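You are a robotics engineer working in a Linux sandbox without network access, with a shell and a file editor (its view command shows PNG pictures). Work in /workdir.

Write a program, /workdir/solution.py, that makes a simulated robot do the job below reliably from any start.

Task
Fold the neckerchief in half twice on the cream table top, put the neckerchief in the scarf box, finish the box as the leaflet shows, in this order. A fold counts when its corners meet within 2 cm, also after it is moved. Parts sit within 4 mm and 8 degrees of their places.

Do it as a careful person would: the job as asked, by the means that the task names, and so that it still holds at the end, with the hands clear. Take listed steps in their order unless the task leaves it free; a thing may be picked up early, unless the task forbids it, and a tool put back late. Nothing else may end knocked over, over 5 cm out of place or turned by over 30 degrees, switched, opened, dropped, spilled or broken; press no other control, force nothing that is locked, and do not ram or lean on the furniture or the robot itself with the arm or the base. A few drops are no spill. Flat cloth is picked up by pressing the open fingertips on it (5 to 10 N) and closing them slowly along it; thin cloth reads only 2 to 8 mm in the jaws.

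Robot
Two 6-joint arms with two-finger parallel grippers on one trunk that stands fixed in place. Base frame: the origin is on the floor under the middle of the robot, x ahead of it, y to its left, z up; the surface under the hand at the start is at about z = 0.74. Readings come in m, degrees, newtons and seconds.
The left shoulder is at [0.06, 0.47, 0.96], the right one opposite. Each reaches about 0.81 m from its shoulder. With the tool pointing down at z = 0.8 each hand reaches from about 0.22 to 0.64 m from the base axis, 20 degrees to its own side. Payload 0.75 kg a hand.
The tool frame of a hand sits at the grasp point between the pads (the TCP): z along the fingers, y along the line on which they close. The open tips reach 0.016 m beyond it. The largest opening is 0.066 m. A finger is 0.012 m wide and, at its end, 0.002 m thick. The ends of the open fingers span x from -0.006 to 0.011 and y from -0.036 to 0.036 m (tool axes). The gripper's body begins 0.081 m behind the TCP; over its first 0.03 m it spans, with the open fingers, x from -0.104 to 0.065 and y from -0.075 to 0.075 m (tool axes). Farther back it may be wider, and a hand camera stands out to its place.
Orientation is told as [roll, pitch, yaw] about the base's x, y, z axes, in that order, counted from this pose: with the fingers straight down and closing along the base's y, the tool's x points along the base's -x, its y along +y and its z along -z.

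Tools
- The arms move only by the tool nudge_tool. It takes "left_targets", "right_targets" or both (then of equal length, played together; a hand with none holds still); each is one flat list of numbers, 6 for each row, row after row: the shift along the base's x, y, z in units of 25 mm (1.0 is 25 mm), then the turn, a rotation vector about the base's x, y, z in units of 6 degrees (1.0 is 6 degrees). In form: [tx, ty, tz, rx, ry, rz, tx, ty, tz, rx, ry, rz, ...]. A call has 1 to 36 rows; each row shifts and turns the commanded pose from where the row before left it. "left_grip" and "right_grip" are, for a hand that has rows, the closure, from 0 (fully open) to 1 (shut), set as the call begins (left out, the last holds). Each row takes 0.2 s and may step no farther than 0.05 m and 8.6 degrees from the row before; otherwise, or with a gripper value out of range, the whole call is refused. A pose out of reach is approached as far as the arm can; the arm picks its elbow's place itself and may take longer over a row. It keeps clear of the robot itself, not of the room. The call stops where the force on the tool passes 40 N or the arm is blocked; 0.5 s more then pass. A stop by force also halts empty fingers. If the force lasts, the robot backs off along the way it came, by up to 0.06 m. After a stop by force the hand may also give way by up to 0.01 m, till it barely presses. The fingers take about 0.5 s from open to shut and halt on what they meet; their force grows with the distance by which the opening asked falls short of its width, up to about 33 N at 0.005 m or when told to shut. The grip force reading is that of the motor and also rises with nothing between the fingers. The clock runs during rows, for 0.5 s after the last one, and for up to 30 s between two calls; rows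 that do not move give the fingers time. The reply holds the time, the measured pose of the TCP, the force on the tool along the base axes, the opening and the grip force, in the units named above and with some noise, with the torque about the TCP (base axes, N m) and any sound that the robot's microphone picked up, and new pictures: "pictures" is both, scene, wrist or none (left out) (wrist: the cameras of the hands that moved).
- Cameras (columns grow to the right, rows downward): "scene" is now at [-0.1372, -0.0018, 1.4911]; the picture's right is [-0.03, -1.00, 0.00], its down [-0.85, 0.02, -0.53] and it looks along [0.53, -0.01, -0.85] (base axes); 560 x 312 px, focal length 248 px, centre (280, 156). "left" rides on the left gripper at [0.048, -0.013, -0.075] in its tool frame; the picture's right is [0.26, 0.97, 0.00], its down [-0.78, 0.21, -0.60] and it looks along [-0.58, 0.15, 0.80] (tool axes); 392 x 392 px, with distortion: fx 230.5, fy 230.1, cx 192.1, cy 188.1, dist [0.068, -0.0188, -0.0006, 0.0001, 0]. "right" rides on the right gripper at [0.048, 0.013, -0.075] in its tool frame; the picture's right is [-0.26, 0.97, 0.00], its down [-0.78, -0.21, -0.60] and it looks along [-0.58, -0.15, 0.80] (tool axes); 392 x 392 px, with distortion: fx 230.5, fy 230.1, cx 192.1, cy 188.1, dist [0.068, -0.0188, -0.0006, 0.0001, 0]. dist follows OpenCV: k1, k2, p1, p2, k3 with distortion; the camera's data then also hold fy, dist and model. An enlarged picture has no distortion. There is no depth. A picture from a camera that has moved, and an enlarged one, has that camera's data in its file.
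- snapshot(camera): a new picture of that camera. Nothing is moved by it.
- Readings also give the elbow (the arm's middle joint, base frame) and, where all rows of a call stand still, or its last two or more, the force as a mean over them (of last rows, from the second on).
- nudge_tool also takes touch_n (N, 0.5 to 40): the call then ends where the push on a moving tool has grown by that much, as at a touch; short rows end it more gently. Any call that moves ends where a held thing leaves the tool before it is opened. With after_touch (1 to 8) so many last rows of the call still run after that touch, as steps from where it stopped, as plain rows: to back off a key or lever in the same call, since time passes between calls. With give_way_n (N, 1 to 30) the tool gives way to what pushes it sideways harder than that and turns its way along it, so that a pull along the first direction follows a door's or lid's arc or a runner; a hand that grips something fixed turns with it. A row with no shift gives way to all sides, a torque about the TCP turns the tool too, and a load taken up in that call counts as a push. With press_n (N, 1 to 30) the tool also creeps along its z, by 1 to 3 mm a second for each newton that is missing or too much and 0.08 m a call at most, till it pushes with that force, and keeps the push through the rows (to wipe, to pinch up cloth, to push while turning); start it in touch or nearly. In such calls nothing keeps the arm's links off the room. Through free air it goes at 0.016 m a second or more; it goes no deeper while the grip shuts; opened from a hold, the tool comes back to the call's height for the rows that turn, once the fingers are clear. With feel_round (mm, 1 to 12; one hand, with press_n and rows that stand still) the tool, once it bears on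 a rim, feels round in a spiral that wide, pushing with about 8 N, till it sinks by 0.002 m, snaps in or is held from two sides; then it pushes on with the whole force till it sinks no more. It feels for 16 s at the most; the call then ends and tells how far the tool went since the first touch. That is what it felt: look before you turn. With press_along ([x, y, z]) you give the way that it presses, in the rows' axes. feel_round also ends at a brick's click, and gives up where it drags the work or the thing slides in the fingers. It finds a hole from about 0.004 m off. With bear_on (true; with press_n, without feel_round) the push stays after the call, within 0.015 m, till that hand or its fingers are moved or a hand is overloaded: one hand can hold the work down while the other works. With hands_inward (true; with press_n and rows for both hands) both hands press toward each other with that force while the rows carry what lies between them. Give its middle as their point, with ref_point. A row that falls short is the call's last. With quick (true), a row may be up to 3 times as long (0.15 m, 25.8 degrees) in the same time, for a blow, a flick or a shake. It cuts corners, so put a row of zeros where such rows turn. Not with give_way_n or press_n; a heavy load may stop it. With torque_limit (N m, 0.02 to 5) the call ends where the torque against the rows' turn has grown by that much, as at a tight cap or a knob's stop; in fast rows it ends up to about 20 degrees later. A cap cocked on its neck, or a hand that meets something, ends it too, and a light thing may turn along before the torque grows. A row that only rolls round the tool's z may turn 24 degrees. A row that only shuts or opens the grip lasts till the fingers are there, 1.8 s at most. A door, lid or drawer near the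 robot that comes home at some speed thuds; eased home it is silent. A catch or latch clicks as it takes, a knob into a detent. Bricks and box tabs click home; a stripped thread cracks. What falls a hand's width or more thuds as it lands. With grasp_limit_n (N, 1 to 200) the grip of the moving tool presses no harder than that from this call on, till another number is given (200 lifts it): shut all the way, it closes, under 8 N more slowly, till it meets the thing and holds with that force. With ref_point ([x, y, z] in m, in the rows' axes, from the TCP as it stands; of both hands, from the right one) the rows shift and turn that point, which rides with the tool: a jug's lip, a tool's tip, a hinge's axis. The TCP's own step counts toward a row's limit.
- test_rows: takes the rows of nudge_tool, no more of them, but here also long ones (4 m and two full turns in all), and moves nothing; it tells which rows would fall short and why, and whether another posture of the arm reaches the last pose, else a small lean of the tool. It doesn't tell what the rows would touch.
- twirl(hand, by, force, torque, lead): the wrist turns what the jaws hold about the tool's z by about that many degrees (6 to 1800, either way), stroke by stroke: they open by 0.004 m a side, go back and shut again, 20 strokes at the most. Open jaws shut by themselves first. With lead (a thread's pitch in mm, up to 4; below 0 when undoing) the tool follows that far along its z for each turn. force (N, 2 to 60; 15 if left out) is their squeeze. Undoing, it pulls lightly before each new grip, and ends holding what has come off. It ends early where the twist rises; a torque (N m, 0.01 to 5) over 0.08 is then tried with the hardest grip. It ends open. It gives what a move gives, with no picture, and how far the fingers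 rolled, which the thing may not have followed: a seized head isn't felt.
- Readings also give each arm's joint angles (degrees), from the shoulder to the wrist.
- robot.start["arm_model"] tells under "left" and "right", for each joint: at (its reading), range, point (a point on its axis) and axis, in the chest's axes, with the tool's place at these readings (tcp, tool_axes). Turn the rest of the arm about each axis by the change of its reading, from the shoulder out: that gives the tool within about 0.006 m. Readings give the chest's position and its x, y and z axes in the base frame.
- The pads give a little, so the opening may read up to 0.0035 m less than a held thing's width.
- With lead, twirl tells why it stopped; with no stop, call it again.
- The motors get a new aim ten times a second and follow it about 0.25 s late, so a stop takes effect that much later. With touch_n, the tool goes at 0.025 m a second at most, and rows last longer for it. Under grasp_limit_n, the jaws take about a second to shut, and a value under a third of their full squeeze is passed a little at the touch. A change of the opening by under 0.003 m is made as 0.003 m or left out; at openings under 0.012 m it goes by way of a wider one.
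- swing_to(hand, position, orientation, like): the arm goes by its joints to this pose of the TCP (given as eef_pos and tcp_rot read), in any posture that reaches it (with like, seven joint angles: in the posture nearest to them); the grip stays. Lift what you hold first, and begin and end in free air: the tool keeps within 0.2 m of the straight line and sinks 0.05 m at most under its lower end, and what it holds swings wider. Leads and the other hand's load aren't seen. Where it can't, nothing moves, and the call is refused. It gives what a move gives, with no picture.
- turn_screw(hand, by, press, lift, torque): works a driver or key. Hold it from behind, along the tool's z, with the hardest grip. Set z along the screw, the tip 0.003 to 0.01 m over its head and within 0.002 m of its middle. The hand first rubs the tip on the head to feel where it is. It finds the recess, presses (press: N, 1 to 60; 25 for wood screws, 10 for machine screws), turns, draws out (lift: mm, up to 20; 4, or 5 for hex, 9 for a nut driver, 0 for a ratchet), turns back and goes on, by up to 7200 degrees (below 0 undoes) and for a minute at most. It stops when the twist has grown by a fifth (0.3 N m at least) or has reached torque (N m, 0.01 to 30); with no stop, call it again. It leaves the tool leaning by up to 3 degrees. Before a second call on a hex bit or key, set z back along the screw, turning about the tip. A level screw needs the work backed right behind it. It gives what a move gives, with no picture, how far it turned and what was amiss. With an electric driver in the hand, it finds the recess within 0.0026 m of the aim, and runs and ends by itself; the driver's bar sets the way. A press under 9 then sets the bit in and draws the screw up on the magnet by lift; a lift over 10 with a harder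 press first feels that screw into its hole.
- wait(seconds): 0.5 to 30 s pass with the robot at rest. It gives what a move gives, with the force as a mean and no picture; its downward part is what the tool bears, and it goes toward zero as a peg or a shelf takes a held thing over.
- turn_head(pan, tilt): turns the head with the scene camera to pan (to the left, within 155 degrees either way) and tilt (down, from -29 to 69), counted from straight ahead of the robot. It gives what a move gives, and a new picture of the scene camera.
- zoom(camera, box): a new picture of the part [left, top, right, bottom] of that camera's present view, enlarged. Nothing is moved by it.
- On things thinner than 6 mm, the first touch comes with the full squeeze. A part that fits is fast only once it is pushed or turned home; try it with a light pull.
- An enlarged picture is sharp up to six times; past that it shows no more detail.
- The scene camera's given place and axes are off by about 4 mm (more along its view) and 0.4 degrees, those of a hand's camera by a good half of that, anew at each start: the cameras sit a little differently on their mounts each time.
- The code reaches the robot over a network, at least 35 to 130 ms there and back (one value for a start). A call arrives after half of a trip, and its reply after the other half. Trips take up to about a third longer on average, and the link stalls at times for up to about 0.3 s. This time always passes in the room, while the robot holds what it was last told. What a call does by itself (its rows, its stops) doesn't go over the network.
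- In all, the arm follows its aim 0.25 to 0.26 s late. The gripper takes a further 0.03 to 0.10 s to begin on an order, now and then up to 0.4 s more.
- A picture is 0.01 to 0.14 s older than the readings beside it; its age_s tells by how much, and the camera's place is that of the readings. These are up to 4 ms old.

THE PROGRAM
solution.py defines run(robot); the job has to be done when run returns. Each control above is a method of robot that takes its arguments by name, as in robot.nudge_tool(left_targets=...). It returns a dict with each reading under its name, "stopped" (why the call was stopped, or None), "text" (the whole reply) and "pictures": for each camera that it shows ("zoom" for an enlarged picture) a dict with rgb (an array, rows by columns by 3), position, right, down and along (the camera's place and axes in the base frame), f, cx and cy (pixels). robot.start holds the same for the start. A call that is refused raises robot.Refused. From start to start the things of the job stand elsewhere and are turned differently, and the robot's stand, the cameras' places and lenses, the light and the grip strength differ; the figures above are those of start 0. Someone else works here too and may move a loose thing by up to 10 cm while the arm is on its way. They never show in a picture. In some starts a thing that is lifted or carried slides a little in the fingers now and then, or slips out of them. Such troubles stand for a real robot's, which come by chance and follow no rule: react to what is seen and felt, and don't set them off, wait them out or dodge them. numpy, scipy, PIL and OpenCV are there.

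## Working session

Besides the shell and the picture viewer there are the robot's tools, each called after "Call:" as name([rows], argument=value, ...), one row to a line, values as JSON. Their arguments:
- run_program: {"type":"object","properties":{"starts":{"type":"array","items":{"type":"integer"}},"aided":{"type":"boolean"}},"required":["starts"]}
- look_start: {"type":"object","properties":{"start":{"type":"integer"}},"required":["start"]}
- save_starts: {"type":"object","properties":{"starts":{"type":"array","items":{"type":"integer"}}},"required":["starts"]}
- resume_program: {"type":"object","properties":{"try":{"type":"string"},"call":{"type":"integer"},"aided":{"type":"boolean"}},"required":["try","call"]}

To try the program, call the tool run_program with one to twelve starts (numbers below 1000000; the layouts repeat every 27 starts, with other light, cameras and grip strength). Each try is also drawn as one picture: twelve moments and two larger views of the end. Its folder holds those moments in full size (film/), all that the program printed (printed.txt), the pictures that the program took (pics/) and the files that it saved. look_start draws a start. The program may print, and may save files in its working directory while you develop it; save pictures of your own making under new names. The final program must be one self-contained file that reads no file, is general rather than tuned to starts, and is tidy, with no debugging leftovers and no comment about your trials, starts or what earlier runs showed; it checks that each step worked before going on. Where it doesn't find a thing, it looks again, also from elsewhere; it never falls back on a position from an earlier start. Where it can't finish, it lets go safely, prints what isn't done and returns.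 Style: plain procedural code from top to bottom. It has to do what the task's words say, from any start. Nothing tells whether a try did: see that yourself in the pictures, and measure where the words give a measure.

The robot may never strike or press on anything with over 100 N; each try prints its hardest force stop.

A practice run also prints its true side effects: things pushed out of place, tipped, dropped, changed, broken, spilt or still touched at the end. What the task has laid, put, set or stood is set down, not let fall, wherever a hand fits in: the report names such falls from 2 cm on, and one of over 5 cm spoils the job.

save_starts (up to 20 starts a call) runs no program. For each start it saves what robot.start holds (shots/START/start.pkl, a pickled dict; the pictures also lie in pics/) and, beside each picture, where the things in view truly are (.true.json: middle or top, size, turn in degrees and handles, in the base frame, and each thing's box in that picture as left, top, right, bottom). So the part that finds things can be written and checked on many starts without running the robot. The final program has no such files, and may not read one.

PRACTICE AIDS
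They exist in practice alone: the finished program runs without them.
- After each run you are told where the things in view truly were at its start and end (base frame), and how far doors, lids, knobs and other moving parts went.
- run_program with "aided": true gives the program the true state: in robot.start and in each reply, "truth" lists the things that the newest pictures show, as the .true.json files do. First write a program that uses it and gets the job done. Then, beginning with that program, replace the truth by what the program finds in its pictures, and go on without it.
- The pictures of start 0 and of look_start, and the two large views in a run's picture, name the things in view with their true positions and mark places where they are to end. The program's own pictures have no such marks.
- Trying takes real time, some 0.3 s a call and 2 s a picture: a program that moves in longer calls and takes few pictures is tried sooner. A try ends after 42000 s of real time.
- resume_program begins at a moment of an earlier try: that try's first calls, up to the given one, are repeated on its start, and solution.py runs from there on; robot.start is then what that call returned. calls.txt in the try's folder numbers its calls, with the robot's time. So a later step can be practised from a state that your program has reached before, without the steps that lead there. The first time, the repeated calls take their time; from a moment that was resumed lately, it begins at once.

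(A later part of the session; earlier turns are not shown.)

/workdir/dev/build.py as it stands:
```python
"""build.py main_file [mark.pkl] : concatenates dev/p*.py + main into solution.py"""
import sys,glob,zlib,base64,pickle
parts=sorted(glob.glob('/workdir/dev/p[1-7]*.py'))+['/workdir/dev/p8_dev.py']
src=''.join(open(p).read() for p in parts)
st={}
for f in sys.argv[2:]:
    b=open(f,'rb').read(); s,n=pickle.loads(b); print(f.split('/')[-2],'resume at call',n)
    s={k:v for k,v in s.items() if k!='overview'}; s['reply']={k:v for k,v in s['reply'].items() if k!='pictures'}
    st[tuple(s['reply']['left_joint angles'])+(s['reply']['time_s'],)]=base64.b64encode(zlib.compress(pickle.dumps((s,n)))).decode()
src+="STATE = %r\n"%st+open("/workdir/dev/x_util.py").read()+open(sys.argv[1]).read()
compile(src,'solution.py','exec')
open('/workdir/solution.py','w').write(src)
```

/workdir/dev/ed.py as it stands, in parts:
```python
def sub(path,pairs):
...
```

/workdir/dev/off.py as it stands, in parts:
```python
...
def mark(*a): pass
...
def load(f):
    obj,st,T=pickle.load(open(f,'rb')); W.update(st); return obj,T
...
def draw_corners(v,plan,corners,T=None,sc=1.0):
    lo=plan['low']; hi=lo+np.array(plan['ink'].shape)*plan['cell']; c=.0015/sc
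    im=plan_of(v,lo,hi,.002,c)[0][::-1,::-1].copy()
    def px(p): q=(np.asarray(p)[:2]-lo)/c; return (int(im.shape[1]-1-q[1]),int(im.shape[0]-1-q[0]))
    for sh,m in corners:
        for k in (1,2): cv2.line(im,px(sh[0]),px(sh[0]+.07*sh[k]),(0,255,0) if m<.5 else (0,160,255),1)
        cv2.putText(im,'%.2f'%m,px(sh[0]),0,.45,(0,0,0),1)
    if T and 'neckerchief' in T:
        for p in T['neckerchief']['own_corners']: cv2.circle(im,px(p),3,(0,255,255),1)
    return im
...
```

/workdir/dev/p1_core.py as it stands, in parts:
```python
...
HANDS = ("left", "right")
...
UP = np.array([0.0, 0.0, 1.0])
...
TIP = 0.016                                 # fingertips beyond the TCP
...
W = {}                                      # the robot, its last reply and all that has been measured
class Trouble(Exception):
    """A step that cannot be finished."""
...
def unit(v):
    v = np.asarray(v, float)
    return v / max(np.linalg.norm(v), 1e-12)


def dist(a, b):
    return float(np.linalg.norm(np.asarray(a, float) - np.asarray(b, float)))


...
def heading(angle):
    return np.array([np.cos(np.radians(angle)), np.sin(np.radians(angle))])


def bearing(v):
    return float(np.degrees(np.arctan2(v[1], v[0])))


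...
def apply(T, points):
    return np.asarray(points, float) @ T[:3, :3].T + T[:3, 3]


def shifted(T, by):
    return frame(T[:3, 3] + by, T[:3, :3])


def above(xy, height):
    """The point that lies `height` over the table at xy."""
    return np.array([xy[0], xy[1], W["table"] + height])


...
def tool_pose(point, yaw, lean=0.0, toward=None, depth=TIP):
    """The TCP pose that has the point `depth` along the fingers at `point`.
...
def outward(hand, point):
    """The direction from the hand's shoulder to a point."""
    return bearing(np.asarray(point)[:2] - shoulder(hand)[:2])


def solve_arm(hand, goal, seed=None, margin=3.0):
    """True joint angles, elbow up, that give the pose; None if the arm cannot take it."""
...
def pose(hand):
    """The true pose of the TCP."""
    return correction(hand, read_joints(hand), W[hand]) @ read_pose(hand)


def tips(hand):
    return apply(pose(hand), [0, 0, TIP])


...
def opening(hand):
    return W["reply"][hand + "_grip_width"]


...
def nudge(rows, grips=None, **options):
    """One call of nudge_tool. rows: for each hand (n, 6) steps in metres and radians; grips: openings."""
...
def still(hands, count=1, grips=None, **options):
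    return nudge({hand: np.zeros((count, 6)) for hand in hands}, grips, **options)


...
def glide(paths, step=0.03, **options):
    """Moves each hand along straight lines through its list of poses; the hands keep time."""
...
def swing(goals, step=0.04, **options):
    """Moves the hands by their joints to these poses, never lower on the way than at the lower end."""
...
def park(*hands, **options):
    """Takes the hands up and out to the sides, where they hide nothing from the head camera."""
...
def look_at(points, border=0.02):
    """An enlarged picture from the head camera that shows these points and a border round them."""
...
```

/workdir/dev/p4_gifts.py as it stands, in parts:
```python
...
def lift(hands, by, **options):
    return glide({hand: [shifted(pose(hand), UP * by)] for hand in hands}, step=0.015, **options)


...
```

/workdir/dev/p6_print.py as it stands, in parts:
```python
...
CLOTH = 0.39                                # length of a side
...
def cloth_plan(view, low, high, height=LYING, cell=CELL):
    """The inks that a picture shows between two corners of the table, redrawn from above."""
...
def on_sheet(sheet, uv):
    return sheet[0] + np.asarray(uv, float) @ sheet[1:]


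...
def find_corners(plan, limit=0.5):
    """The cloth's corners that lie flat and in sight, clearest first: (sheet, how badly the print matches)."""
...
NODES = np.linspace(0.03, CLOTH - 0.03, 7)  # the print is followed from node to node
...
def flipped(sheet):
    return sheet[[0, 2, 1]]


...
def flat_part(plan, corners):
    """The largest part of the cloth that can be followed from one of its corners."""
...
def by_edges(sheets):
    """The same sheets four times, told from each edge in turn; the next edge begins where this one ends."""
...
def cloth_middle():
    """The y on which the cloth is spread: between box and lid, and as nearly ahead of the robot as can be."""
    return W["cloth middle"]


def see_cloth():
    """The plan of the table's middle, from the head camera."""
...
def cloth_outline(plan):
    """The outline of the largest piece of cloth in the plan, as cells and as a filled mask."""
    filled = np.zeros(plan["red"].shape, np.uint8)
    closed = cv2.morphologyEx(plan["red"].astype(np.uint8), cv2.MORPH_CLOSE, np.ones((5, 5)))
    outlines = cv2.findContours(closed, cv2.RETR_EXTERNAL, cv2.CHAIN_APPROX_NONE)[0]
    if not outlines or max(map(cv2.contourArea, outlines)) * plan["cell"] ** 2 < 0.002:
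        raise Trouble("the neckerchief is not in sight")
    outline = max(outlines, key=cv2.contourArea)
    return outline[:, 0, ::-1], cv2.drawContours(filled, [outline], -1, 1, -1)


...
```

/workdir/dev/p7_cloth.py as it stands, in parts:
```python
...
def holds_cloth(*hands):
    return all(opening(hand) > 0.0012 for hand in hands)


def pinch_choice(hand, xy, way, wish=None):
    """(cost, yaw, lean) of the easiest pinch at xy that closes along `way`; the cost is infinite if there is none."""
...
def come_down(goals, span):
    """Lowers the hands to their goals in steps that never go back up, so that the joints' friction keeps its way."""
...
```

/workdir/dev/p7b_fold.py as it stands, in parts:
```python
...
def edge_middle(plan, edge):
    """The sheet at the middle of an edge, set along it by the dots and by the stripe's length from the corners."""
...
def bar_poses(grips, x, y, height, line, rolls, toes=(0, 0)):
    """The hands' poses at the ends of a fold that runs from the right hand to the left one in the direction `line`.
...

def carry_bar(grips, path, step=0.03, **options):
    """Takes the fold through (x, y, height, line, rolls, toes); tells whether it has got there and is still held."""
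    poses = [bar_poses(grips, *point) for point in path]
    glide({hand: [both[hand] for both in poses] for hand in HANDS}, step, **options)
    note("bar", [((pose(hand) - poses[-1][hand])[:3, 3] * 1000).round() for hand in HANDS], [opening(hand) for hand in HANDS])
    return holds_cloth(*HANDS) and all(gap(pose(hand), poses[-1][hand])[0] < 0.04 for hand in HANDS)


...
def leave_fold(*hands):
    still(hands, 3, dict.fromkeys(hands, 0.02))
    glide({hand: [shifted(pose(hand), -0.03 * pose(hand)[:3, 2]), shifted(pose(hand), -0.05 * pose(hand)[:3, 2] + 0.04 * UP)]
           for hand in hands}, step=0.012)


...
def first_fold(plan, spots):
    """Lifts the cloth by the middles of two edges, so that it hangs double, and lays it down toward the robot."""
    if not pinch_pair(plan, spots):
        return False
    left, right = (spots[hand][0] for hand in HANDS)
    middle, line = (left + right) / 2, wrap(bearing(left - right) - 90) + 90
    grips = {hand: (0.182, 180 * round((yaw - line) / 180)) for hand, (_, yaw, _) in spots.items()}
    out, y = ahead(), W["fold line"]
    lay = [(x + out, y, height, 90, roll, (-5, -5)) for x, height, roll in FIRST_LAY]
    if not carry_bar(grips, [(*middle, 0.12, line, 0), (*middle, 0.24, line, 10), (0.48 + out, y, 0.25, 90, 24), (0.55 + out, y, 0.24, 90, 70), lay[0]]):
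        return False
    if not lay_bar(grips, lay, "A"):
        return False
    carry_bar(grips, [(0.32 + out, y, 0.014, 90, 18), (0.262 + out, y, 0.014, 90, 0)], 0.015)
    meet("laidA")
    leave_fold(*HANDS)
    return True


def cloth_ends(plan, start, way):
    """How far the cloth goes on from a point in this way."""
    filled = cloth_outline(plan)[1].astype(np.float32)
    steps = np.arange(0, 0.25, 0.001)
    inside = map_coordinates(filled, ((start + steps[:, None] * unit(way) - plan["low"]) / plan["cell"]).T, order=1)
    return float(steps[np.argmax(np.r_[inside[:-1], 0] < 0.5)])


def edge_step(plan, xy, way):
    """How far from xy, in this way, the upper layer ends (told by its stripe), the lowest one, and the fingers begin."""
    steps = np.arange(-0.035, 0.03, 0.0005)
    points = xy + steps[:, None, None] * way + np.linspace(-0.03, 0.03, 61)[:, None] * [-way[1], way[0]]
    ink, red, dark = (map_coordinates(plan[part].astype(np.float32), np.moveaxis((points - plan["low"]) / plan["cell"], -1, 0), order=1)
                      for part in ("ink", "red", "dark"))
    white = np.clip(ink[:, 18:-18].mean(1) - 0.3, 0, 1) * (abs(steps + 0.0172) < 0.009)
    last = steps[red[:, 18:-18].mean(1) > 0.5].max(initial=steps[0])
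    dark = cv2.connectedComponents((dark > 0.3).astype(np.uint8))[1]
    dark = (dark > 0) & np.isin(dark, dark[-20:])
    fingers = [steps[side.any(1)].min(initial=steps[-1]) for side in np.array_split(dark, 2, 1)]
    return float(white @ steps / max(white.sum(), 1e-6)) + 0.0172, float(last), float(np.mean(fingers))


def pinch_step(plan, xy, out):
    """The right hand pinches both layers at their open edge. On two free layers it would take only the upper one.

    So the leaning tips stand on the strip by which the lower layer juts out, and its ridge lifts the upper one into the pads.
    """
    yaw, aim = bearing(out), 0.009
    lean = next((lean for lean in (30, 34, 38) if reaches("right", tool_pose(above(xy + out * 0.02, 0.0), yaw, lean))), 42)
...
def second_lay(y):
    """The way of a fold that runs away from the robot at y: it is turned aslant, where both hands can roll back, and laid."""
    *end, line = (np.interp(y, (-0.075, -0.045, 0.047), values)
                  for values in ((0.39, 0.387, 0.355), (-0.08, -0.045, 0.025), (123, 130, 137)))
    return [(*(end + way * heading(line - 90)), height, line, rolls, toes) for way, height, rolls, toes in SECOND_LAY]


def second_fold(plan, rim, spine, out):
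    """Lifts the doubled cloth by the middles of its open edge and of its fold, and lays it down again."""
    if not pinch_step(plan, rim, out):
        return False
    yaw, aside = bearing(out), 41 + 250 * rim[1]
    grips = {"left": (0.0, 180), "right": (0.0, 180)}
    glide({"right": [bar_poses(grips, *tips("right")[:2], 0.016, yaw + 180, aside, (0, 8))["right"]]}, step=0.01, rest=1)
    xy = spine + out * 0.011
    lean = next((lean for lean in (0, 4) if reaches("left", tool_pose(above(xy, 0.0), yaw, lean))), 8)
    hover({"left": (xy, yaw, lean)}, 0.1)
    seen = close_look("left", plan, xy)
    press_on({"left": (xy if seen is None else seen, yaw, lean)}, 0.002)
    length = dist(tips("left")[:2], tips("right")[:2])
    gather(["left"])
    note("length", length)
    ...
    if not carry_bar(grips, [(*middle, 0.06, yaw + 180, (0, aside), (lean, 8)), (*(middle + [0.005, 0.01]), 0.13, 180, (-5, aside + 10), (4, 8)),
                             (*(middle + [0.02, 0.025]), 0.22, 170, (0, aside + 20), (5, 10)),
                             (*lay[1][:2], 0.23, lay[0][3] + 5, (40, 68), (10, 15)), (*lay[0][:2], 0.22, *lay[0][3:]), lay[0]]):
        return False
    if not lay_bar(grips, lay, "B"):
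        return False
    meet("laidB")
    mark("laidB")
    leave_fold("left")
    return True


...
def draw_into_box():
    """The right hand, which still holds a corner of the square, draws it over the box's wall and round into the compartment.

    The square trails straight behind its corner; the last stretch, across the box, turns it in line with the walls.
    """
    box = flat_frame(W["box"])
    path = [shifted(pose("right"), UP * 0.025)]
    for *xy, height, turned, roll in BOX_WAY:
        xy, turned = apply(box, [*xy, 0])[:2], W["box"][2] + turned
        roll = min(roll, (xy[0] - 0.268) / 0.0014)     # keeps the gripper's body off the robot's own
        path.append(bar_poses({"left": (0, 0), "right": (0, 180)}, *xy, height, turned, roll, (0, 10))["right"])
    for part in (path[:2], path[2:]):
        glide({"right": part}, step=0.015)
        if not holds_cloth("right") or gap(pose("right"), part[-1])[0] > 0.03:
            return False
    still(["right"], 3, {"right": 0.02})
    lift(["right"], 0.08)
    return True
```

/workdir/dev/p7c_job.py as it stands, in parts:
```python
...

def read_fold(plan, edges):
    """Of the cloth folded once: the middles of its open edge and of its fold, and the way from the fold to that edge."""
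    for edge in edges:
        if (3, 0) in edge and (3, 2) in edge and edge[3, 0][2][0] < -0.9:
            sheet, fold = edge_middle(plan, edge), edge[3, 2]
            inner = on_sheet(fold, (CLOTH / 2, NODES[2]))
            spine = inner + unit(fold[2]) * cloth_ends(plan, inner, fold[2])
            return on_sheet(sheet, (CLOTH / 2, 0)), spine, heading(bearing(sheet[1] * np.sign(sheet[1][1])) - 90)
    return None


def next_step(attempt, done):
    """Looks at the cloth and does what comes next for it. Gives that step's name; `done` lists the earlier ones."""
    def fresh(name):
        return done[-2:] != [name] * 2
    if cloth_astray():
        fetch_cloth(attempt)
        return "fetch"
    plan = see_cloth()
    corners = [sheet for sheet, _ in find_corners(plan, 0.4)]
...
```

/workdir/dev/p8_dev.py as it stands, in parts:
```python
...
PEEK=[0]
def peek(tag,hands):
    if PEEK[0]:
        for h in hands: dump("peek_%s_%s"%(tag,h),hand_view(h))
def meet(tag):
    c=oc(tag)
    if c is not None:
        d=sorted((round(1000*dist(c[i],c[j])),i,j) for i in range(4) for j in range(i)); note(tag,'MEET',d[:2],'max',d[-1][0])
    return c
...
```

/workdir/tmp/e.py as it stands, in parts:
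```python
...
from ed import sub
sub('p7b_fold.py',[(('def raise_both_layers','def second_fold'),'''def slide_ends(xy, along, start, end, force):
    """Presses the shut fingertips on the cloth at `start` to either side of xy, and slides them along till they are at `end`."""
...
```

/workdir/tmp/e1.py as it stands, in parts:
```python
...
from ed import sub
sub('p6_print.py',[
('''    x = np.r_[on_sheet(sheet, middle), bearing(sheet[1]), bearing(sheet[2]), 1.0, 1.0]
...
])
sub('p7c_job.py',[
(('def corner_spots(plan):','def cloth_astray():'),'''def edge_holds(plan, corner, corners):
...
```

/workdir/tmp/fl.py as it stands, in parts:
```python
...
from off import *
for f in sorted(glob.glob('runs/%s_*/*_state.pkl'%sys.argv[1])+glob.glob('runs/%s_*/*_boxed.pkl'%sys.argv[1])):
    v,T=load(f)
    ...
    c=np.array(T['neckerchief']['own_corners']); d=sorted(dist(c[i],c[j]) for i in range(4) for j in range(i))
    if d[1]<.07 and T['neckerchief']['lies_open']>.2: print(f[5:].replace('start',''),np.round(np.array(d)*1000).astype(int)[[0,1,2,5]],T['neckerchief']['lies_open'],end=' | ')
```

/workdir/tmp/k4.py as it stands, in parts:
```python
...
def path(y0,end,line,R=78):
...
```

View /workdir/tmp/a.png

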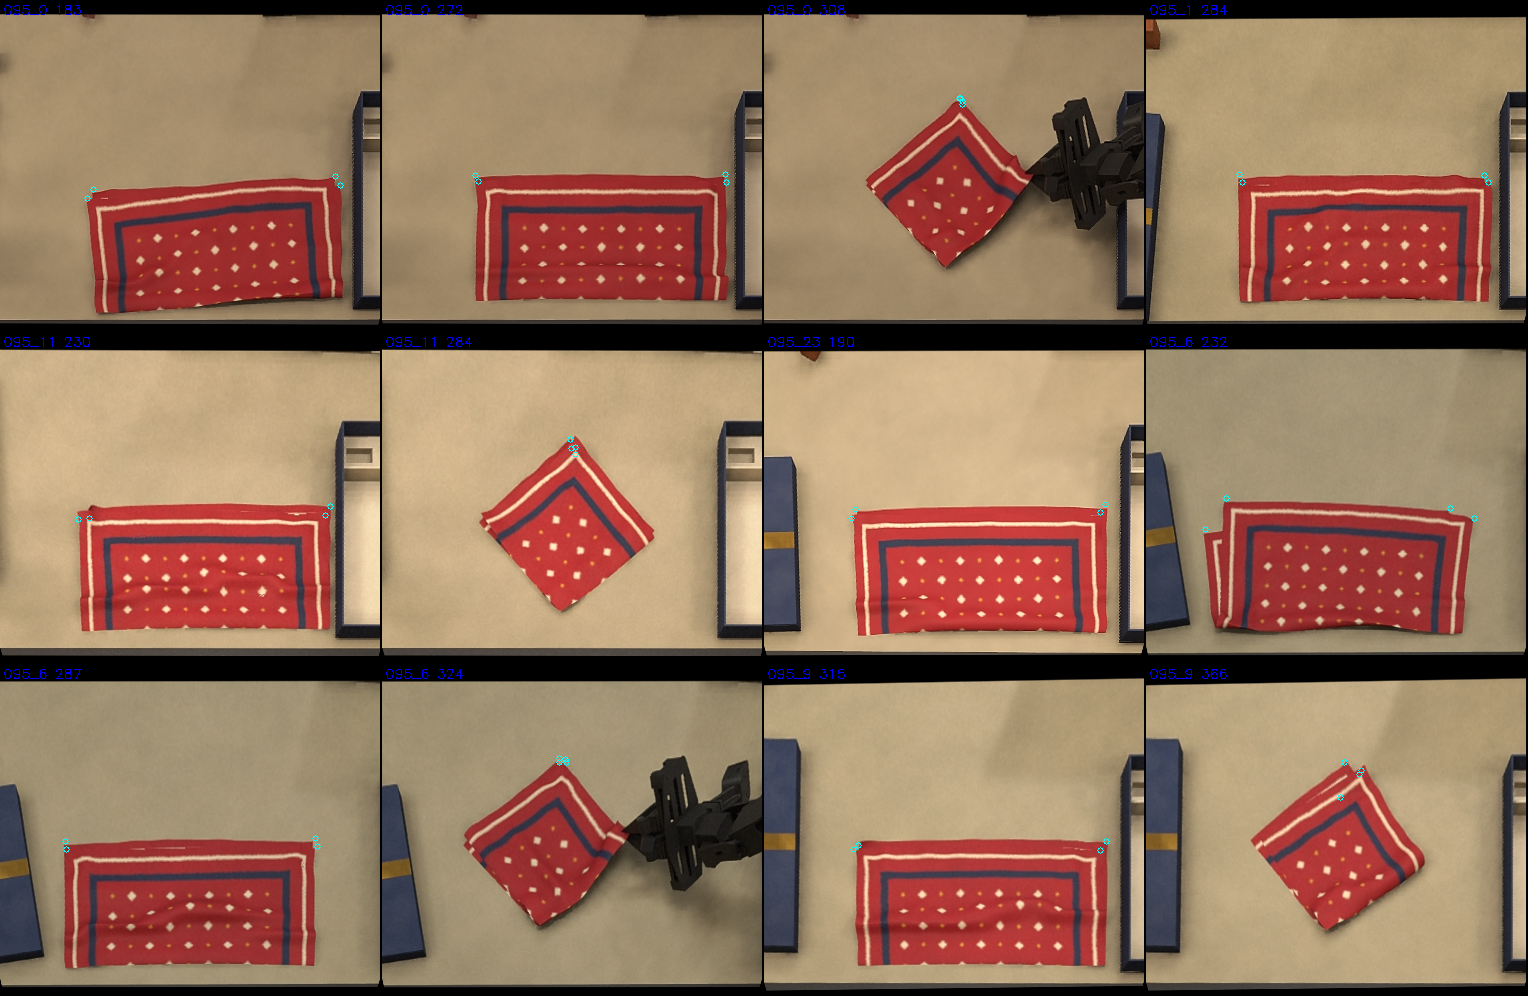

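```bash
cd /workdir; cat > tmp/chk.py <<'E'
import sys; sys.path.insert(0,'dev')
from off import *
def jut(outline, corner, way, across):
    """How far the cloth's outline passes a corner of the upper layer in this way."""
    d = outline - corner
    near = (d @ across > -0.03) & (d @ across < 0.03) & (d @ way > -0.03)
    return float(np.percentile((d @ way)[near], 90)) if near.any() else 0.0
def lower_end(plan, sheets, i):
    """By how much the lower layer should pass the upper one's edge, going by the fold's place in the print."""
    if (i,2) not in sheets or (i,0) not in sheets: return np.nan
    sh=sheets[i,2]; inner=on_sheet(sh,NODES[[i,2]]); rest=cloth_ends(plan,inner,sh[2])
    return CLOTH-NODES[2]-rest - dist(inner+unit(sh[2])*rest,on_sheet(sheets[i,0],(NODES[i],0)))
for f in sorted(glob.glob('runs/%s_*/*_state.pkl'%sys.argv[1])+glob.glob('runs/%s_*/*_boxed.pkl'%sys.argv[1])):
    v,T=load(f)
    if 'neckerchief' not in T: continue
    c=np.array(T['neckerchief']['own_corners']); d=sorted(dist(c[i],c[j]) for i in range(4) for j in range(i))
    if not(d[1]<.07 and T['neckerchief']['lies_open']>.2): continue
    m=np.array(T['neckerchief']['centre'][:2]); plan=cloth_plan(v,np.array([.2,m[1]-.28]),np.array([.68,m[1]+.28]),.002+.004*('boxed' in f))
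    corners=[s for s,_ in find_corners(plan,.4)]; sheets=flat_part(plan,corners); O=plan['low']+cloth_outline(plan)[0]*plan['cell']
    tag=f[5:-10].replace('start','')
    if not sheets: print(tag,'none'); continue
    if d[-1]>.1:
        es=[e for s in (sheets,{(j,i):flipped(x) for (i,j),x in sheets.items()}) for e in [s] if (6,0) in e]
        if not es: print(tag,'no edge',len(sheets)); continue
        e=es[0]; o=[]
        for i,u,sg in((0,0,-1),(6,CLOTH,1)):
            p=on_sheet(e[i,0],(u,0)); out=-unit(e[i,0][2]); side=sg*unit(e[i,0][1]); k=np.argsort(np.linalg.norm(c[:,:2]-p,axis=1))[:2]
            o.append('jut %3.0f %3.0f low %3.0f true '%(1000*jut(O,p,out,side),1000*jut(O,p,side,out),1000*lower_end(plan,e,i))+' '.join('(%.0f %.0f z%.0f)'%(1000*(c[j,:2]-p)@out,1000*(c[j,:2]-p)@side,1000*(c[j,2]-.74)) for j in k))
        print(tag,len(sheets),'mid %.0f'%(1000*lower_end(plan,e,3)),' || '.join(o))
    else:
        e=sheets; fl={(j,i):flipped(x) for (i,j),x in sheets.items()}; p=e[0,0][0]; a,b=-unit(e[0,0][2]),-unit(e[0,0][1])
        print(tag,len(sheets),'TWICE jut %3.0f %3.0f'%(1000*jut(O,p,a,b),1000*jut(O,p,b,a)),'low',[np.round([1000*lower_end(plan,s,i) for i in range(3)]) for s in (e,fl)],' '.join('(%.0f %.0f z%.0f)'%(1000*(q[:2]-p)@a,1000*(q[:2]-p)@b,1000*(q[2]-.74)) for q in c))
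E
python3 tmp/chk.py 095
```

```text
095_0/183 21 mid 15 jut   0   0 low 115 true (4 2 z4) (-12 10 z5) || jut   0   0 low 114 true (2 -3 z5) (15 -13 z1)
095_0/202 21 mid 14 jut   0   0 low 115 true (4 2 z4) (-12 10 z5) || jut   0   0 low 114 true (2 -3 z5) (15 -13 z1)
095_0/221 21 mid 15 jut   0   0 low 115 true (4 2 z4) (-12 10 z5) || jut   0   0 low 114 true (2 -3 z5) (15 -13 z1)
095_0/272 21 mid 13 jut   0   0 low 110 true (-2 -1 z6) (6 5 z1) || jut   0   0 low 114 true (-3 1 z2) (10 -0 z1)
095_0/308 9 TWICE jut   4  -2 low [array([34., 15., 11.]), array([-9., -2., -3.])] (6 -3 z1) (-1 -2 z10) (-5 -4 z1) (4 -2 z1)
095_0/318 8 TWICE jut   0   0 low [array([110.,   2.,  nan]), array([nan,  8.,  3.])] (5 -2 z6) (1 -4 z12) (-3 -5 z5) (-1 -1 z6)
095_1/284 21 mid 14 jut  10   6 low  17 true (2 -1 z2) (14 5 z1) || jut   1  -5 low   8 true (-5 -7 z9) (6 -13 z1)
095_11/230 20 mid 15 jut   0   0 low 113 true (-5 -1 z3) (8 8 z1) || jut   0   0 low 111 true (-11 -2 z16) (-11 -19 z14)
095_11/276 6 TWICE jut   6  -1 low [array([nan, nan, nan]), array([-12.,  -6.,  nan])] (-8 -11 z22) (-17 -17 z16) (6 -9 z2) (-7 -16 z1)
095_11/284 9 TWICE jut   7  -1 low [array([-2., -6., -3.]), array([-13.,  -5.,  -1.])] (-8 -11 z22) (-17 -18 z16) (7 -9 z2) (-6 -17 z1)
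095_2/421 21 mid 9 jut  -1  -4 low   6 true (-3 5 z1) (6 -21 z2) || jut  -1  20 low  -6 true (-14 -21 z1) (-29 15 z11)
095_2/449 no edge 20
095_21/476 21 mid -32 jut   0   0 low 111 true (-1 7 z4) (-27 18 z1) || jut   0   0 low 116 true (-0 -6 z7) (-41 -16 z14)
095_23/190 21 mid 22 jut   0   0 low 112 true (1 -4 z2) (12 3 z1) || jut   0   0 low 111 true (-5 1 z13) (10 -5 z1)
095_6/232 21 mid -4 jut  -4  -2 low   7 true (-5 1 z2) (7 -37 z1) || jut  -3  -2 low -16 true (3 -6 z1) (-47 27 z1)
095_6/287 21 mid 15 jut   0   0 low 112 true (-5 5 z1) (7 2 z1) || jut   0   0 low 112 true (-3 -2 z3) (10 -0 z1)
095_6/324 8 TWICE jut   7  -2 low [array([nan, 16., -1.]), array([-13.,  -8.,  nan])] (4 1 z2) (-1 -1 z4) (5 -10 z1) (10 -7 z2)
095_6/337 8 TWICE jut   0   0 low [array([108.,  -2.,  nan]), array([nan,  6., -6.])] (1 -1 z7) (-1 -3 z8) (-1 -10 z5) (5 -7 z7)
095_9/315 21 mid 6 jut   0   0 low 113 true (-6 3 z2) (1 -6 z12) || jut   0   0 low 116 true (-3 -3 z12) (10 5 z1)
095_9/358 8 TWICE jut  12  -4 low [array([39., 23., nan]), array([-31., -16.,  nan])] (-7 -9 z14) (-28 -61 z1) (18 -25 z6) (-11 -16 z13)
095_9/366 8 TWICE jut  11  -4 low [array([15., 13., nan]), array([-31., -15.,  nan])] (-8 -9 z14) (-28 -61 z1) (18 -24 z6) (-12 -16 z13)
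```

```bash
cd /workdir; python3 - <<'E'
import sys; sys.path.insert(0,'dev')
from ed import sub
sub('p6_print.py',[('cv2.MORPH_CLOSE, np.ones((5, 5)))\n    outlines','cv2.MORPH_CLOSE, cv2.getStructuringElement(cv2.MORPH_ELLIPSE, (11, 11)))\n    outlines')])
E
cat dev/ed.py | head -8; python3 tmp/chk.py 095
```

```text
def sub(path,pairs):
    path='/workdir/dev/'+path; s=open(path).read()
    for a,b in pairs:
        if isinstance(a,tuple):
            i=s.index(a[0]); j=s.index(a[1],i) if a[1] else len(s); s=s[:i]+b+s[j:]
        else:
            assert a in s,a; s=s.replace(a,b)
    open(path,'w').write(s)
095_0/183 21 mid 15 jut   1   8 low   5 true (4 2 z4) (-12 10 z5) || jut  10  -1 low  24 true (2 -3 z5) (15 -13 z1)
095_0/202 21 mid 14 jut   1   8 low   5 true (4 2 z4) (-12 10 z5) || jut  10  -1 low  24 true (2 -3 z5) (15 -13 z1)
095_0/221 21 mid 15 jut   1   8 low   5 true (4 2 z4) (-12 10 z5) || jut  10  -1 low  24 true (2 -3 z5) (15 -13 z1)
095_0/272 21 mid 15 jut   5   3 low  12 true (-2 -1 z6) (6 5 z1) || jut   4  -4 low  10 true (-3 1 z2) (10 -0 z1)
095_0/308 9 TWICE jut   4  -2 low [array([34., 15., 11.]), array([-9., -2., -3.])] (6 -3 z1) (-1 -2 z10) (-5 -4 z1) (4 -2 z1)
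095_0/318 8 TWICE jut   1  -2 low [array([-2.,  2., nan]), array([nan,  8.,  3.])] (5 -2 z6) (1 -4 z12) (-3 -5 z5) (-1 -1 z6)
095_1/284 21 mid 16 jut  10   6 low  17 true (2 -1 z2) (14 5 z1) || jut   1  -5 low   8 true (-5 -7 z9) (6 -13 z1)
095_11/230 20 mid 15 jut   9   5 low  19 true (-5 -1 z3) (8 8 z1) || jut   9  -2 low  17 true (-11 -2 z16) (-11 -19 z14)
095_11/276 6 TWICE jut   6  -1 low [array([nan, nan, nan]), array([-12.,  -6.,  nan])] (-8 -11 z22) (-17 -17 z16) (6 -9 z2) (-7 -16 z1)
095_11/284 9 TWICE jut   7  -1 low [array([-2., -6., -3.]), array([-13.,  -5.,  -1.])] (-8 -11 z22) (-17 -18 z16) (7 -9 z2) (-6 -17 z1)
095_2/421 21 mid 9 jut  -1  -4 low   6 true (-3 5 z1) (6 -21 z2) || jut  -1  20 low  -6 true (-14 -21 z1) (-29 15 z11)
095_2/449 no edge 20
095_21/476 21 mid -32 jut  -2   2 low -33 true (-1 7 z4) (-27 18 z1) || jut  -4  -2 low -24 true (-0 -6 z7) (-41 -16 z14)
095_23/190 21 mid 22 jut   6   4 low  14 true (1 -4 z2) (12 3 z1) || jut   5  -2 low  13 true (-5 1 z13) (10 -5 z1)
095_6/232 21 mid -4 jut  -4  -2 low   7 true (-5 1 z2) (7 -37 z1) || jut  -3  -2 low -16 true (3 -6 z1) (-47 27 z1)
095_6/287 21 mid 15 jut   2  -3 low   8 true (-5 5 z1) (7 2 z1) || jut   6   0 low  12 true (-3 -2 z3) (10 -0 z1)
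095_6/324 8 TWICE jut   7  -2 low [array([nan, 16., -1.]), array([-17.,  -8.,  nan])] (4 1 z2) (-1 -1 z4) (5 -10 z1) (10 -7 z2)
095_6/337 8 TWICE jut   2  -3 low [array([-4., -2., nan]), array([nan,  6., -6.])] (1 -1 z7) (-1 -3 z8) (-1 -10 z5) (5 -7 z7)
095_9/315 21 mid 10 jut   6  -4 low  11 true (-6 3 z2) (1 -6 z12) || jut  10   5 low  12 true (-3 -3 z12) (10 5 z1)
095_9/358 8 TWICE jut  12  -4 low [array([39., 23., nan]), array([-31., -16.,  nan])] (-7 -9 z14) (-28 -61 z1) (18 -25 z6) (-11 -16 z13)
095_9/366 8 TWICE jut  12  -4 low [array([15., 13., nan]), array([-31., -15.,  nan])] (-8 -9 z14) (-28 -61 z1) (18 -24 z6) (-12 -16 z13)
```

```bash
cd /workdir; python3 - <<'E'
import sys; sys.path.insert(0,'dev')
from ed import sub
sub('p7b_fold.py',[
('''    leave_fold("left")
    return True
''','''    leave_fold(*HANDS)
    return True


def scoop(edge, way, behind):
    """The right hand slides one finger under the fold at `edge` and shuts, while the left one holds the cloth down behind it.

    way: the direction from the fold into the cloth.
    """
    span, slide = OPT.get("span", 0.035), OPT.get("slide", 0.028)
    cost, yaw, lean = pinch_choice("left", behind, heading(way), way - 90)
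    if cost == np.inf:
        raise Trouble("the left hand cannot hold the folded neckerchief down")
    holding = tool_pose(above(behind, 0.005), yaw, lean)
    scooping = tool_pose(above(edge + heading(way) * (0.354 * span - 0.01), 0.003 + 0.354 * span), way - 90, 45, way)
    swing({"left": shifted(holding, UP * 0.07), "right": shifted(scooping, UP * 0.07)}, grips={"left": 0.04, "right": span})
    come_down({"left": holding, "right": scooping}, {"left": 0.04, "right": span})
    still(["left"], 6, press_n=3, press_along=[0, 0, -1], bear_on=True)
    still(["right"], 6, press_n=3, press_along=[0, 0, -1])
    peek("scoop", ["right"])
    before = tips("right")  # DEV
    nudge({"right": [np.r_[heading(way) * slide / 14, 0, 0, 0, 0]] * 14 + [np.zeros(6)] * 2}, press_n=4, press_along=[0, 0, -1])
    note("slid", (tips("right") - before) * 1000, (before - above(edge, 0)) * 1000)
    peek("slid", ["right"])
    still(["right"], 10, {"right": 0}, press_n=5, press_along=[0, 0, -1], grasp_limit_n=8)
    note("scooped", opening("right"))
    peek("scooped", ["right"])
    park("left")
    lift(["right"], 0.02)
    note("raised", opening("right"))
    return holds_cloth("right")
'''),
])
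sub('p7c_job.py',[
(('def read_fold','def next_step'),'''def overhang(plan, corner, way, across):
    """How far lower layers jut out in this way at a corner of the upper one."""
    outline = plan["low"] + cloth_outline(plan)[0] * plan["cell"] - corner
    outline = outline[(abs(outline @ unit(across)) < 0.03) & (outline @ unit(way) > -0.03)]
    return float(np.percentile(outline @ unit(way), 90)) if len(outline) else np.inf


def fold_point(plan, sheets, i):
    """Where the i-th line of nodes goes round the fold, and how much longer the print makes the half under it."""
    j = max(j for k, j in sheets if k == i and j < 3)
    inner = on_sheet(sheets[i, j], NODES[[i, j]])
    rest = cloth_ends(plan, inner, sheets[i, j][2])
    point = inner + unit(sheets[i, j][2]) * rest
    return point, CLOTH - NODES[j] - rest - dist(point, on_sheet(sheets[i, 0], (NODES[i], 0)))


def share_covered(plan):
    return cloth_outline(plan)[1].sum() * (plan["cell"] / CLOTH) ** 2


def read_fold(plan, edges):
    """Of a cloth that is well folded once: the middles of its open edge and of its fold, and the way from the fold to
    that edge. Otherwise None."""
    for edge in edges:
        if all(node in edge for node in ((0, 0), (3, 0), (6, 0), (3, 2))) and edge[3, 0][2][0] < -0.9 and 0.45 < share_covered(plan) < 0.58:
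            for i, u, side in ((0, 0, -1), (6, CLOTH, 1)):
                sheet = edge[i, 0]
                corner, out, aside = on_sheet(sheet, (u, 0)), -sheet[2], side * sheet[1]
                step, shear, longer = overhang(plan, corner, out, aside), overhang(plan, corner, aside, out), fold_point(plan, edge, i)[1]
                note("ONCE", np.array([step, shear, longer]) * 1000)
                if not (-0.002 < step < 0.013 and shear < 0.01 and -0.005 < longer < 0.026):
                    return None
            sheet = edge_middle(plan, edge)
            return on_sheet(sheet, (CLOTH / 2, 0)), fold_point(plan, edge, 3)[0], heading(bearing(sheet[1] * np.sign(sheet[1][1])) - 90)
    return None


def read_square(plan, sheets):
    """Of a cloth that is well folded twice: its sheets, told so that v runs toward the last fold. Otherwise None."""
    if not all(node in sheets for node in ((0, 0), (0, 1), (1, 0), (1, 1))) or not 0.21 < share_covered(plan) < 0.31:
        return None
    turned = {(j, i): flipped(sheet) for (i, j), sheet in sheets.items()}
    sheets, turned = sorted((sheets, turned), key=lambda told: told[1, 1][2] @ heading(40))
    corner, u, v = sheets[0, 0]
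    juts = overhang(plan, corner, -u, v), overhang(plan, corner, -v, u)
    longer = fold_point(plan, sheets, 1)[1], fold_point(plan, turned, 1)[1]
    note("TWICE", np.array([*juts, *longer]) * 1000, share_covered(plan))
    return sheets if max(juts) < 0.013 and -0.017 < longer[0] < 0.022 and -0.017 < longer[1] < 0.026 else None


def scoop_square(plan, sheets):
    way = bearing(-sheets[1, 1][2])
    inner = on_sheet(sheets[0, 1], (OPT.get("u", 0.018), NODES[1]))
    edge = inner - heading(way) * cloth_ends(plan, inner, -heading(way))
    return scoop(edge, way, edge + 0.11 * heading(way) + 0.04 * unit(sheets[1, 1][1]))


'''),
])
E
cat > dev/m_x.py <<'E'
@guarded
def run(V):
    PEEK[0]=1
    leave_fold(*HANDS); park(*HANDS); mark('square')
    for opt in (dict(u=.018),dict(u=.095,slide=.02),dict(u=.05,span=.025,slide=.022),dict(u=.018,span=.035,slide=.028)):
        OPT.update(opt); note('TRY',opt)
        plan=see_cloth(); V.append(plan['view']); meet('before')
        sheets=flat_part(plan,[s for s,_ in find_corners(plan,.4)])
        if 'MOCK' in globals():
            ok=scoop(np.array([.435,-.103]),40,np.array([.492,0]))
        else:
            sq=read_square(plan,sheets)
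            if sq is None: note('no square',len(sheets)); break
            ok=scoop_square(plan,sq)
        if ok:
            T=pose('right'); glide({'right':[shifted(T,[-.008,-.012,.035])]},step=.015,rest=2); note('up',opening('right')); meet('up'); V.append(look_at([tips('right')],.12))
            glide({'right':[shifted(T,[-.014,-.02,-.02])]},step=.015,rest=1)
        leave_fold('right'); park(*HANDS)
    meet('end'); V.append(see_cloth()['view'])
E
python3 dev/build.py dev/m_x.py runs/095_start6/mark_318_laidB.pkl; python3 dev/mock.py runs/095_start6/mark_318_laidB.pkl v | tail -30 | cut -c1-150; python3 - <<'E'
import sys; sys.path.insert(0,'dev')
from off import *
OPT={}
for f in sorted(glob.glob('runs/095_*/*_state.pkl')):
    v,T=load(f)
    if 'neckerchief' not in T: continue
    c=np.array(T['neckerchief']['own_corners']); d=sorted(dist(c[i],c[j]) for i in range(4) for j in range(i))
    if d[1]>.07: continue
    y=cloth_middle(); plan=cloth_plan(v,np.array([.2,y-.3]),np.array([.68,y+.3])); sh=flat_part(plan,[s for s,_ in find_corners(plan,.4)])
    note=lambda *a:None
    print(f[9:-10],np.round(np.array(d)*1000)[[1,5]],'%.2f'%share_covered(plan),read_fold(plan,by_edges(sh)) is not None,read_square(plan,sh) is not None,end=' | ')
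E
```

```text
095_start6 resume at call 318
MOCK 320 left rows 8 q [63. 34. 80. -9. 59. 18.] step [0. 1. 1. 0. 2. 0.]
MOCK 320 right rows 8 q [ 38.  17. 131. 144.  19. -58.] step [0. 2. 2. 3. 1. 3.]
MOCK 321 left rows 2 q [63. 32. 77. -8. 63. 17.] step [0. 1. 1. 0. 2. 0.]
MOCK 321 right rows 2 q [ 38.  12. 130. 134.  15. -47.] step [0. 2. 0. 6. 2. 6.]
MOCK 322 left rows 24 q [-40.  -9. 104.   2.  83. -40.] step [4. 2. 1. 0. 1. 2.]
MOCK 322 right rows 24 q [-39. -10. 105.  -4.  83. -37.] step [3. 1. 1. 6. 3. 0.]
EXC y", line 2309, in run | ok=scoop(np.array([.435,-.103]),40,np.array([.492,0])) | File "solution.py", line 1984, in scoop | swing({"left": shifted(

ONCE [-0.094  9.145  4.779]
ONCE [10.421 -1.722 23.583]
middle [ 0.    -0.014 -0.498  1.033  4.767]
start0/183 [ 17. 400.] 0.48 True False | ONCE [-0.174  9.096  4.786]
ONCE [10.381 -1.77  23.603]
middle [ 0.     0.078 -0.364  1.118  4.929]
start0/202 [ 17. 400.] 0.48 True False | ONCE [-0.133  9.148  4.156]
ONCE [10.338 -1.781 23.728]
middle [ 0.     0.088 -0.276  1.228  4.98 ]
start0/221 [ 17. 400.] 0.48 True False | ONCE [ 3.918 -2.641 10.025]
ONCE [ 5.063  2.63  12.249]
middle [ 0.    -0.74  -0.662 -0.871  2.109]
start0/272 [ 13. 397.] 0.50 True False | TWICE [-1.649  4.76  13.26   0.391] 0.2378698224852071
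start0/308 [10. 12.] 0.24 False True | ONCE [ 0.791 -3.796  9.71 ]
ONCE [ 8.921  6.315 14.872]
middle [ 0.     4.869 10.417]
start1/284 [ 15. 394.] 0.50 True False | ONCE [ 9.051  4.173 18.674]
ONCE [ 8.789 -1.926 17.453]
middle [ 0.    -0.075  2.525]
start11/230 [ 17. 399.] 0.50 True False | TWICE [-0.5    5.451 36.048 -7.839] 0.22619329388560158
start11/276 [14. 28.] 0.23 False False | TWICE [-0.479  6.191 -5.848 -5.3  ] 0.2574095989480605
start11/284 [14. 29.] 0.26 False True | start11/310 [ 66. 144.] 0.17 False False | start11/337 [ 54. 180.] 0.16 False False | ONCE [-1.356 20.232 -5.882]
start2/421 [ 40. 413.] 0.50 False False | start2/449 [ 31. 357.] 0.45 False False | ONCE [ -4.002  -2.035 -24.009]
start21/476 [ 43. 396.] 0.53 False False | ONCE [ 6.344  2.859 13.468]
ONCE [ 4.989 -3.137 11.262]
middle [ 0.    -0.254  0.384 -2.932  3.351]
start23/190 [ 20. 402.] 0.50 True False | ONCE [-4.248 -2.67   5.499]
start6/232 [ 59. 425.] 0.51 False False | ONCE [ 2.209 -1.895  7.559]
ONCE [ 5.395  0.624 10.17 ]
middle [ 0.    -1.515  1.881]
start6/287 [ 13. 397.] 0.50 True False | TWICE [-2.555  6.445 17.544 -5.853] 0.23726495726495728
start6/324 [ 6. 13.] 0.24 False True | ONCE [10.108  4.446 13.894]
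ONCE [ 5.872 -3.643 11.492]
middle [ 0.    -2.387 -0.026]
start9/315 [ 19. 400.] 0.50 True False | TWICE [ -3.947  11.959  22.713 -16.104] 0.24875739644970415
start9/358 [32. 57.] 0.25 False False | TWICE [ -3.805  11.693  12.836 -15.387] 0.2593293885601578
start9/366 [32. 57.] 0.26 False True | start9/399 [ 60. 176.] 0.16 False False | 
```

```bash
cd /workdir; python3 - <<'E'
import sys; sys.path.insert(0,'dev')
from off import *
s,n=pickle.load(open('runs/095_start6/mark_318_laidB.pkl','rb')); W.update(s)
print(np.degrees(W['right']['range']).round().tolist())
for fy in (-.075,-.045,.04):
  x,y,_,line,*_=second_lay(fy)[-1]
  for u in (.018,.095,.17):
    p=np.array([x,y])+heading(line)*(u-.104); o=[]
    for lean in (25,35,45,55,65):
        T=tool_pose(above(p,.014),line-180,lean,line-90); q=solve_arm('right',tool_pose(above(p,.014),line-180,15,line-90),None,-30)
        for l in np.linspace(15,lean,20): q=solve_arm('right',tool_pose(above(p,.014),line-180,l,line-90),q,-60) if q is not None else None
        o.append('%d:%s'%(lean,None if q is None else np.degrees(q[3:]).round().astype(int)))
    print(fy,u,p.round(3),'way %.0f out %.0f'%(line-90,outward('right',p)),' '.join(o))
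E
```

```text
[[-175.0, 175.0], [-104.0, 70.0], [2.0, 178.0], [-175.0, 175.0], [-105.0, 126.0], [-175.0, 175.0]]
-0.075 0.018 [ 0.437 -0.152] way 33 out 40 25:[-16  15 114] 35:[-112    7  211] 45:None 55:None 65:None
-0.075 0.095 [ 0.395 -0.088] way 33 out 49 25:[-25  20 132] 35:[-81  12 189] 45:None 55:None 65:None
-0.075 0.17 [ 0.354 -0.025] way 33 out 57 25:[-27  27 141] 35:[-64  19 179] 45:[-106   24  222] 55:None 65:None
-0.045 0.018 [ 0.442 -0.111] way 40 out 43 25:[ -7  19 100] 35:[-65   3 159] 45:None 55:None 65:None
-0.045 0.095 [ 0.393 -0.052] way 40 out 51 25:[-17  22 119] 35:[-65  10 167] 45:None 55:None 65:None
-0.045 0.17 [0.345 0.006] way 40 out 59 25:[-22  27 131] 35:[-56  17 166] 45:[-108   20  219] 55:None 65:None
0.04 0.018 [ 0.42 -0.04] way 46 out 50 25:[ -6  24 100] 35:[-25   7 120] 45:None 55:None 65:None
0.04 0.095 [0.364 0.013] way 46 out 58 25:[-13  27 115] 35:[-42  13 144] 45:[-122   13  224] 55:None 65:None
0.04 0.17 [0.31  0.065] way 46 out 65 25:[-17  33 125] 35:[-43  20 151] 45:[-94  18 203] 55:None 65:None
```

```bash
cd /workdir; python3 - <<'E'
import sys; sys.path.insert(0,'dev')
from ed import sub
sub('p7b_fold.py',[
('''    scooping = tool_pose(above(edge + heading(way) * (0.354 * span - 0.01), 0.003 + 0.354 * span), way - 90, 45, way)
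    swing({"left": shifted(holding, UP * 0.07), "right": shifted(scooping, UP * 0.07)}, grips={"left": 0.04, "right": span})
''','''    scooping = fold_pose(edge, 0.0, way + 90, 48, 12)
    lower = min(apply(scooping, [[0, side * (span / 2 + 0.002), TIP] for side in (-1, 1)]), key=lambda point: point[2])
    scooping = shifted(scooping, above(edge - 0.011 * heading(way), 0.003) - lower)
    swing({"left": shifted(holding, UP * 0.07), "right": fold_pose(edge, 0.09, way + 90, 10, 12)}, grips={"left": 0.04, "right": span})
    glide({"right": [shifted(scooping, UP * 0.06)]})
'''),
('''def carry_bar(''','''def fold_pose(xy, height, line, roll, toe):
    """The right hand's pose on a fold that it holds alone."""
    return bar_poses(dict.fromkeys(HANDS, (0.0, 180)), *xy, height, line, roll, (0, toe))["right"]


def carry_bar('''),
('''    grips = {"left": (0.0, 180), "right": (0.0, 180)}
    glide({"right": [bar_poses(grips, *tips("right")[:2], 0.016, yaw + 180, aside, (0, 8))["right"]]}, step=0.01, rest=1)''',
'''    glide({"right": [fold_pose(tips("right")[:2], 0.016, yaw + 180, aside, 8)]}, step=0.01, rest=1)'''),
('''bar_poses({"left": (0, 0), "right": (0, 180)}, *xy, height, turned, roll, (0, 10))["right"])''','''fold_pose(xy, height, turned, roll, 10))'''),
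])
E
python3 dev/build.py dev/m_x.py runs/095_start6/mark_318_laidB.pkl; python3 dev/mock.py runs/095_start6/mark_318_laidB.pkl v | sed -n '7,32p;$p' | cut -c1-150; grep -n 'laidB' runs/095_start6/log.txt | tail -1; sed -n '316,320p' runs/095_start6/calls.txt
```

```text
095_start6 resume at call 318
MOCK 325 left rows 26 q [47. 55. 47.  3. 59. -3.] step [3. 2. 2. 0. 1. 1.]
MOCK 325 right rows 26 q [41. 34. 83. 11. 52. 84.] step [3. 2. 1. 1. 1. 5.]
MOCK 326 right rows 6 q [ 41.  27. 117. 131.  15. -43.] step [ 0.  3.  7. 44. 10. 45.]
MOCK 327 left rows 2 q [47. 57. 49.  3. 55. -3.] step [0. 1. 1. 0. 2. 0.]
MOCK 327 right rows 2 q [ 41.  31. 117. 137.  18. -50.] step [0. 2. 0. 3. 1. 4.]
MOCK 328 left rows 1 q [47. 58. 49.  3. 54. -3.] step [0. 1. 0. 0. 1. 0.]
MOCK 328 right rows 1 q [ 41.  32. 116. 140.  19. -53.] step [0. 2. 0. 3. 1. 3.]
MOCK 329 right rows 1 q [ 41.  34. 116. 142.  20. -55.] step [0. 1. 0. 2. 1. 2.]
MOCK 330 right rows 1 q [ 41.  35. 116. 143.  21. -56.] step [0. 1. 0. 1. 1. 1.]
MOCK 341 left rows 5 q [47. 52. 42.  3. 67. -3.] step [0. 2. 3. 0. 4. 0.]
MOCK 342 left rows 26 q [-40.  -9. 104.   2.  83. -40.] step [3. 2. 2. 0. 1. 1.]
MOCK 343 right rows 2 q [ 41.  36. 110. 133.  17. -46.] step [0. 2. 0. 3. 1. 3.]
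MOCK 344 right rows 5 q [ 40.  29. 113. 125.  15. -38.] step [0. 2. 1. 3. 1. 3.]
MOCK 347 right rows 5 q [ 40.  37. 115. 142.  22. -56.] step [0. 2. 0. 6. 2. 6.]
MOCK 349 right rows 8 q [ 38.  21. 124. 126.  18. -41.] step [0. 2. 2. 4. 1. 4.]
MOCK 350 right rows 2 q [ 38.  15. 123. 108.  14. -22.] step [ 0.  3.  1. 10.  2. 11.]
MOCK 351 right rows 22 q [-39. -10. 105.  -4.  83. -37.] step [4. 1. 1. 5. 3. 1.]
MOCK 354 left rows 26 q [47. 55. 47.  3. 59. -3.] step [3. 2. 2. 0. 1. 1.]
MOCK 354 right rows 26 q [41. 34. 83. 11. 52. 84.] step [3. 2. 1. 1. 1. 5.]
MOCK 355 right rows 6 q [ 41.  27. 117. 131.  15. -43.] step [ 0.  3.  7. 44. 10. 45.]
MOCK 356 left rows 2 q [47. 57. 49.  3. 55. -3.] step [0. 1. 1. 0. 2. 0.]
MOCK 356 right rows 2 q [ 41.  31. 117. 137.  18. -50.] step [0. 2. 0. 3. 1. 4.]
MOCK 357 left rows 1 q [47. 58. 49.  3. 54. -3.] step [0. 1. 0. 0. 1. 0.]
MOCK 357 right rows 1 q [ 41.  32. 116. 140.  19. -53.] step [0. 2. 0. 3. 1. 3.]
MOCK 358 right rows 1 q [ 41.  34. 116. 142.  20. -55.] step [0. 1. 0. 2. 1. 2.]
MOCK 359 right rows 1 q [ 41.  35. 116. 143.  21. -56.] step [0. 1. 0. 1. 1. 1.]
ok
137:549 #318 MARK laidB 318
316 546.0 s snapshot
317 548.7 s nudge_tool
318 548.8 s snapshot
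319 550.1 s nudge_tool
320 552.3 s nudge_tool
```

```bash
cd /workdir; python3 - <<'E'
import sys; sys.path.insert(0,'dev')
from ed import sub
sub('p7b_fold.py',[
('''fold_pose(edge, 0.09, way + 90, 10, 12)}, grips={"left": 0.04, "right": span})
    glide({"right": [shifted(scooping, UP * 0.06)]})''','''fold_pose(edge, 0.09, way + 90, 5, 22)}, grips={"left": 0.04, "right": span})
    glide({"right": [fold_pose(edge, 0.08, way + 90, 48, 24), shifted(scooping, UP * 0.055)]})     # round the straight wrist'''),
])
E
python3 dev/build.py dev/m_x.py runs/095_start6/mark_318_laidB.pkl; python3 dev/mock.py runs/095_start6/mark_318_laidB.pkl v | sed -n '7,10p;$p' | cut -c1-150
```

```text
095_start6 resume at call 318
MOCK 325 left rows 26 q [47. 55. 47.  3. 59. -3.] step [3. 2. 2. 0. 1. 1.]
MOCK 325 right rows 26 q [37. 39. 77. 21. 62. 77.] step [3. 2. 1. 1. 1. 4.]
MOCK 326 right rows 9 q [ 41.  28. 117. 133.  16. -45.] step [ 3.  3.  7. 20.  9. 22.]
MOCK 327 left rows 2 q [47. 57. 49.  3. 55. -3.] step [0. 1. 1. 0. 2. 0.]
ok
```

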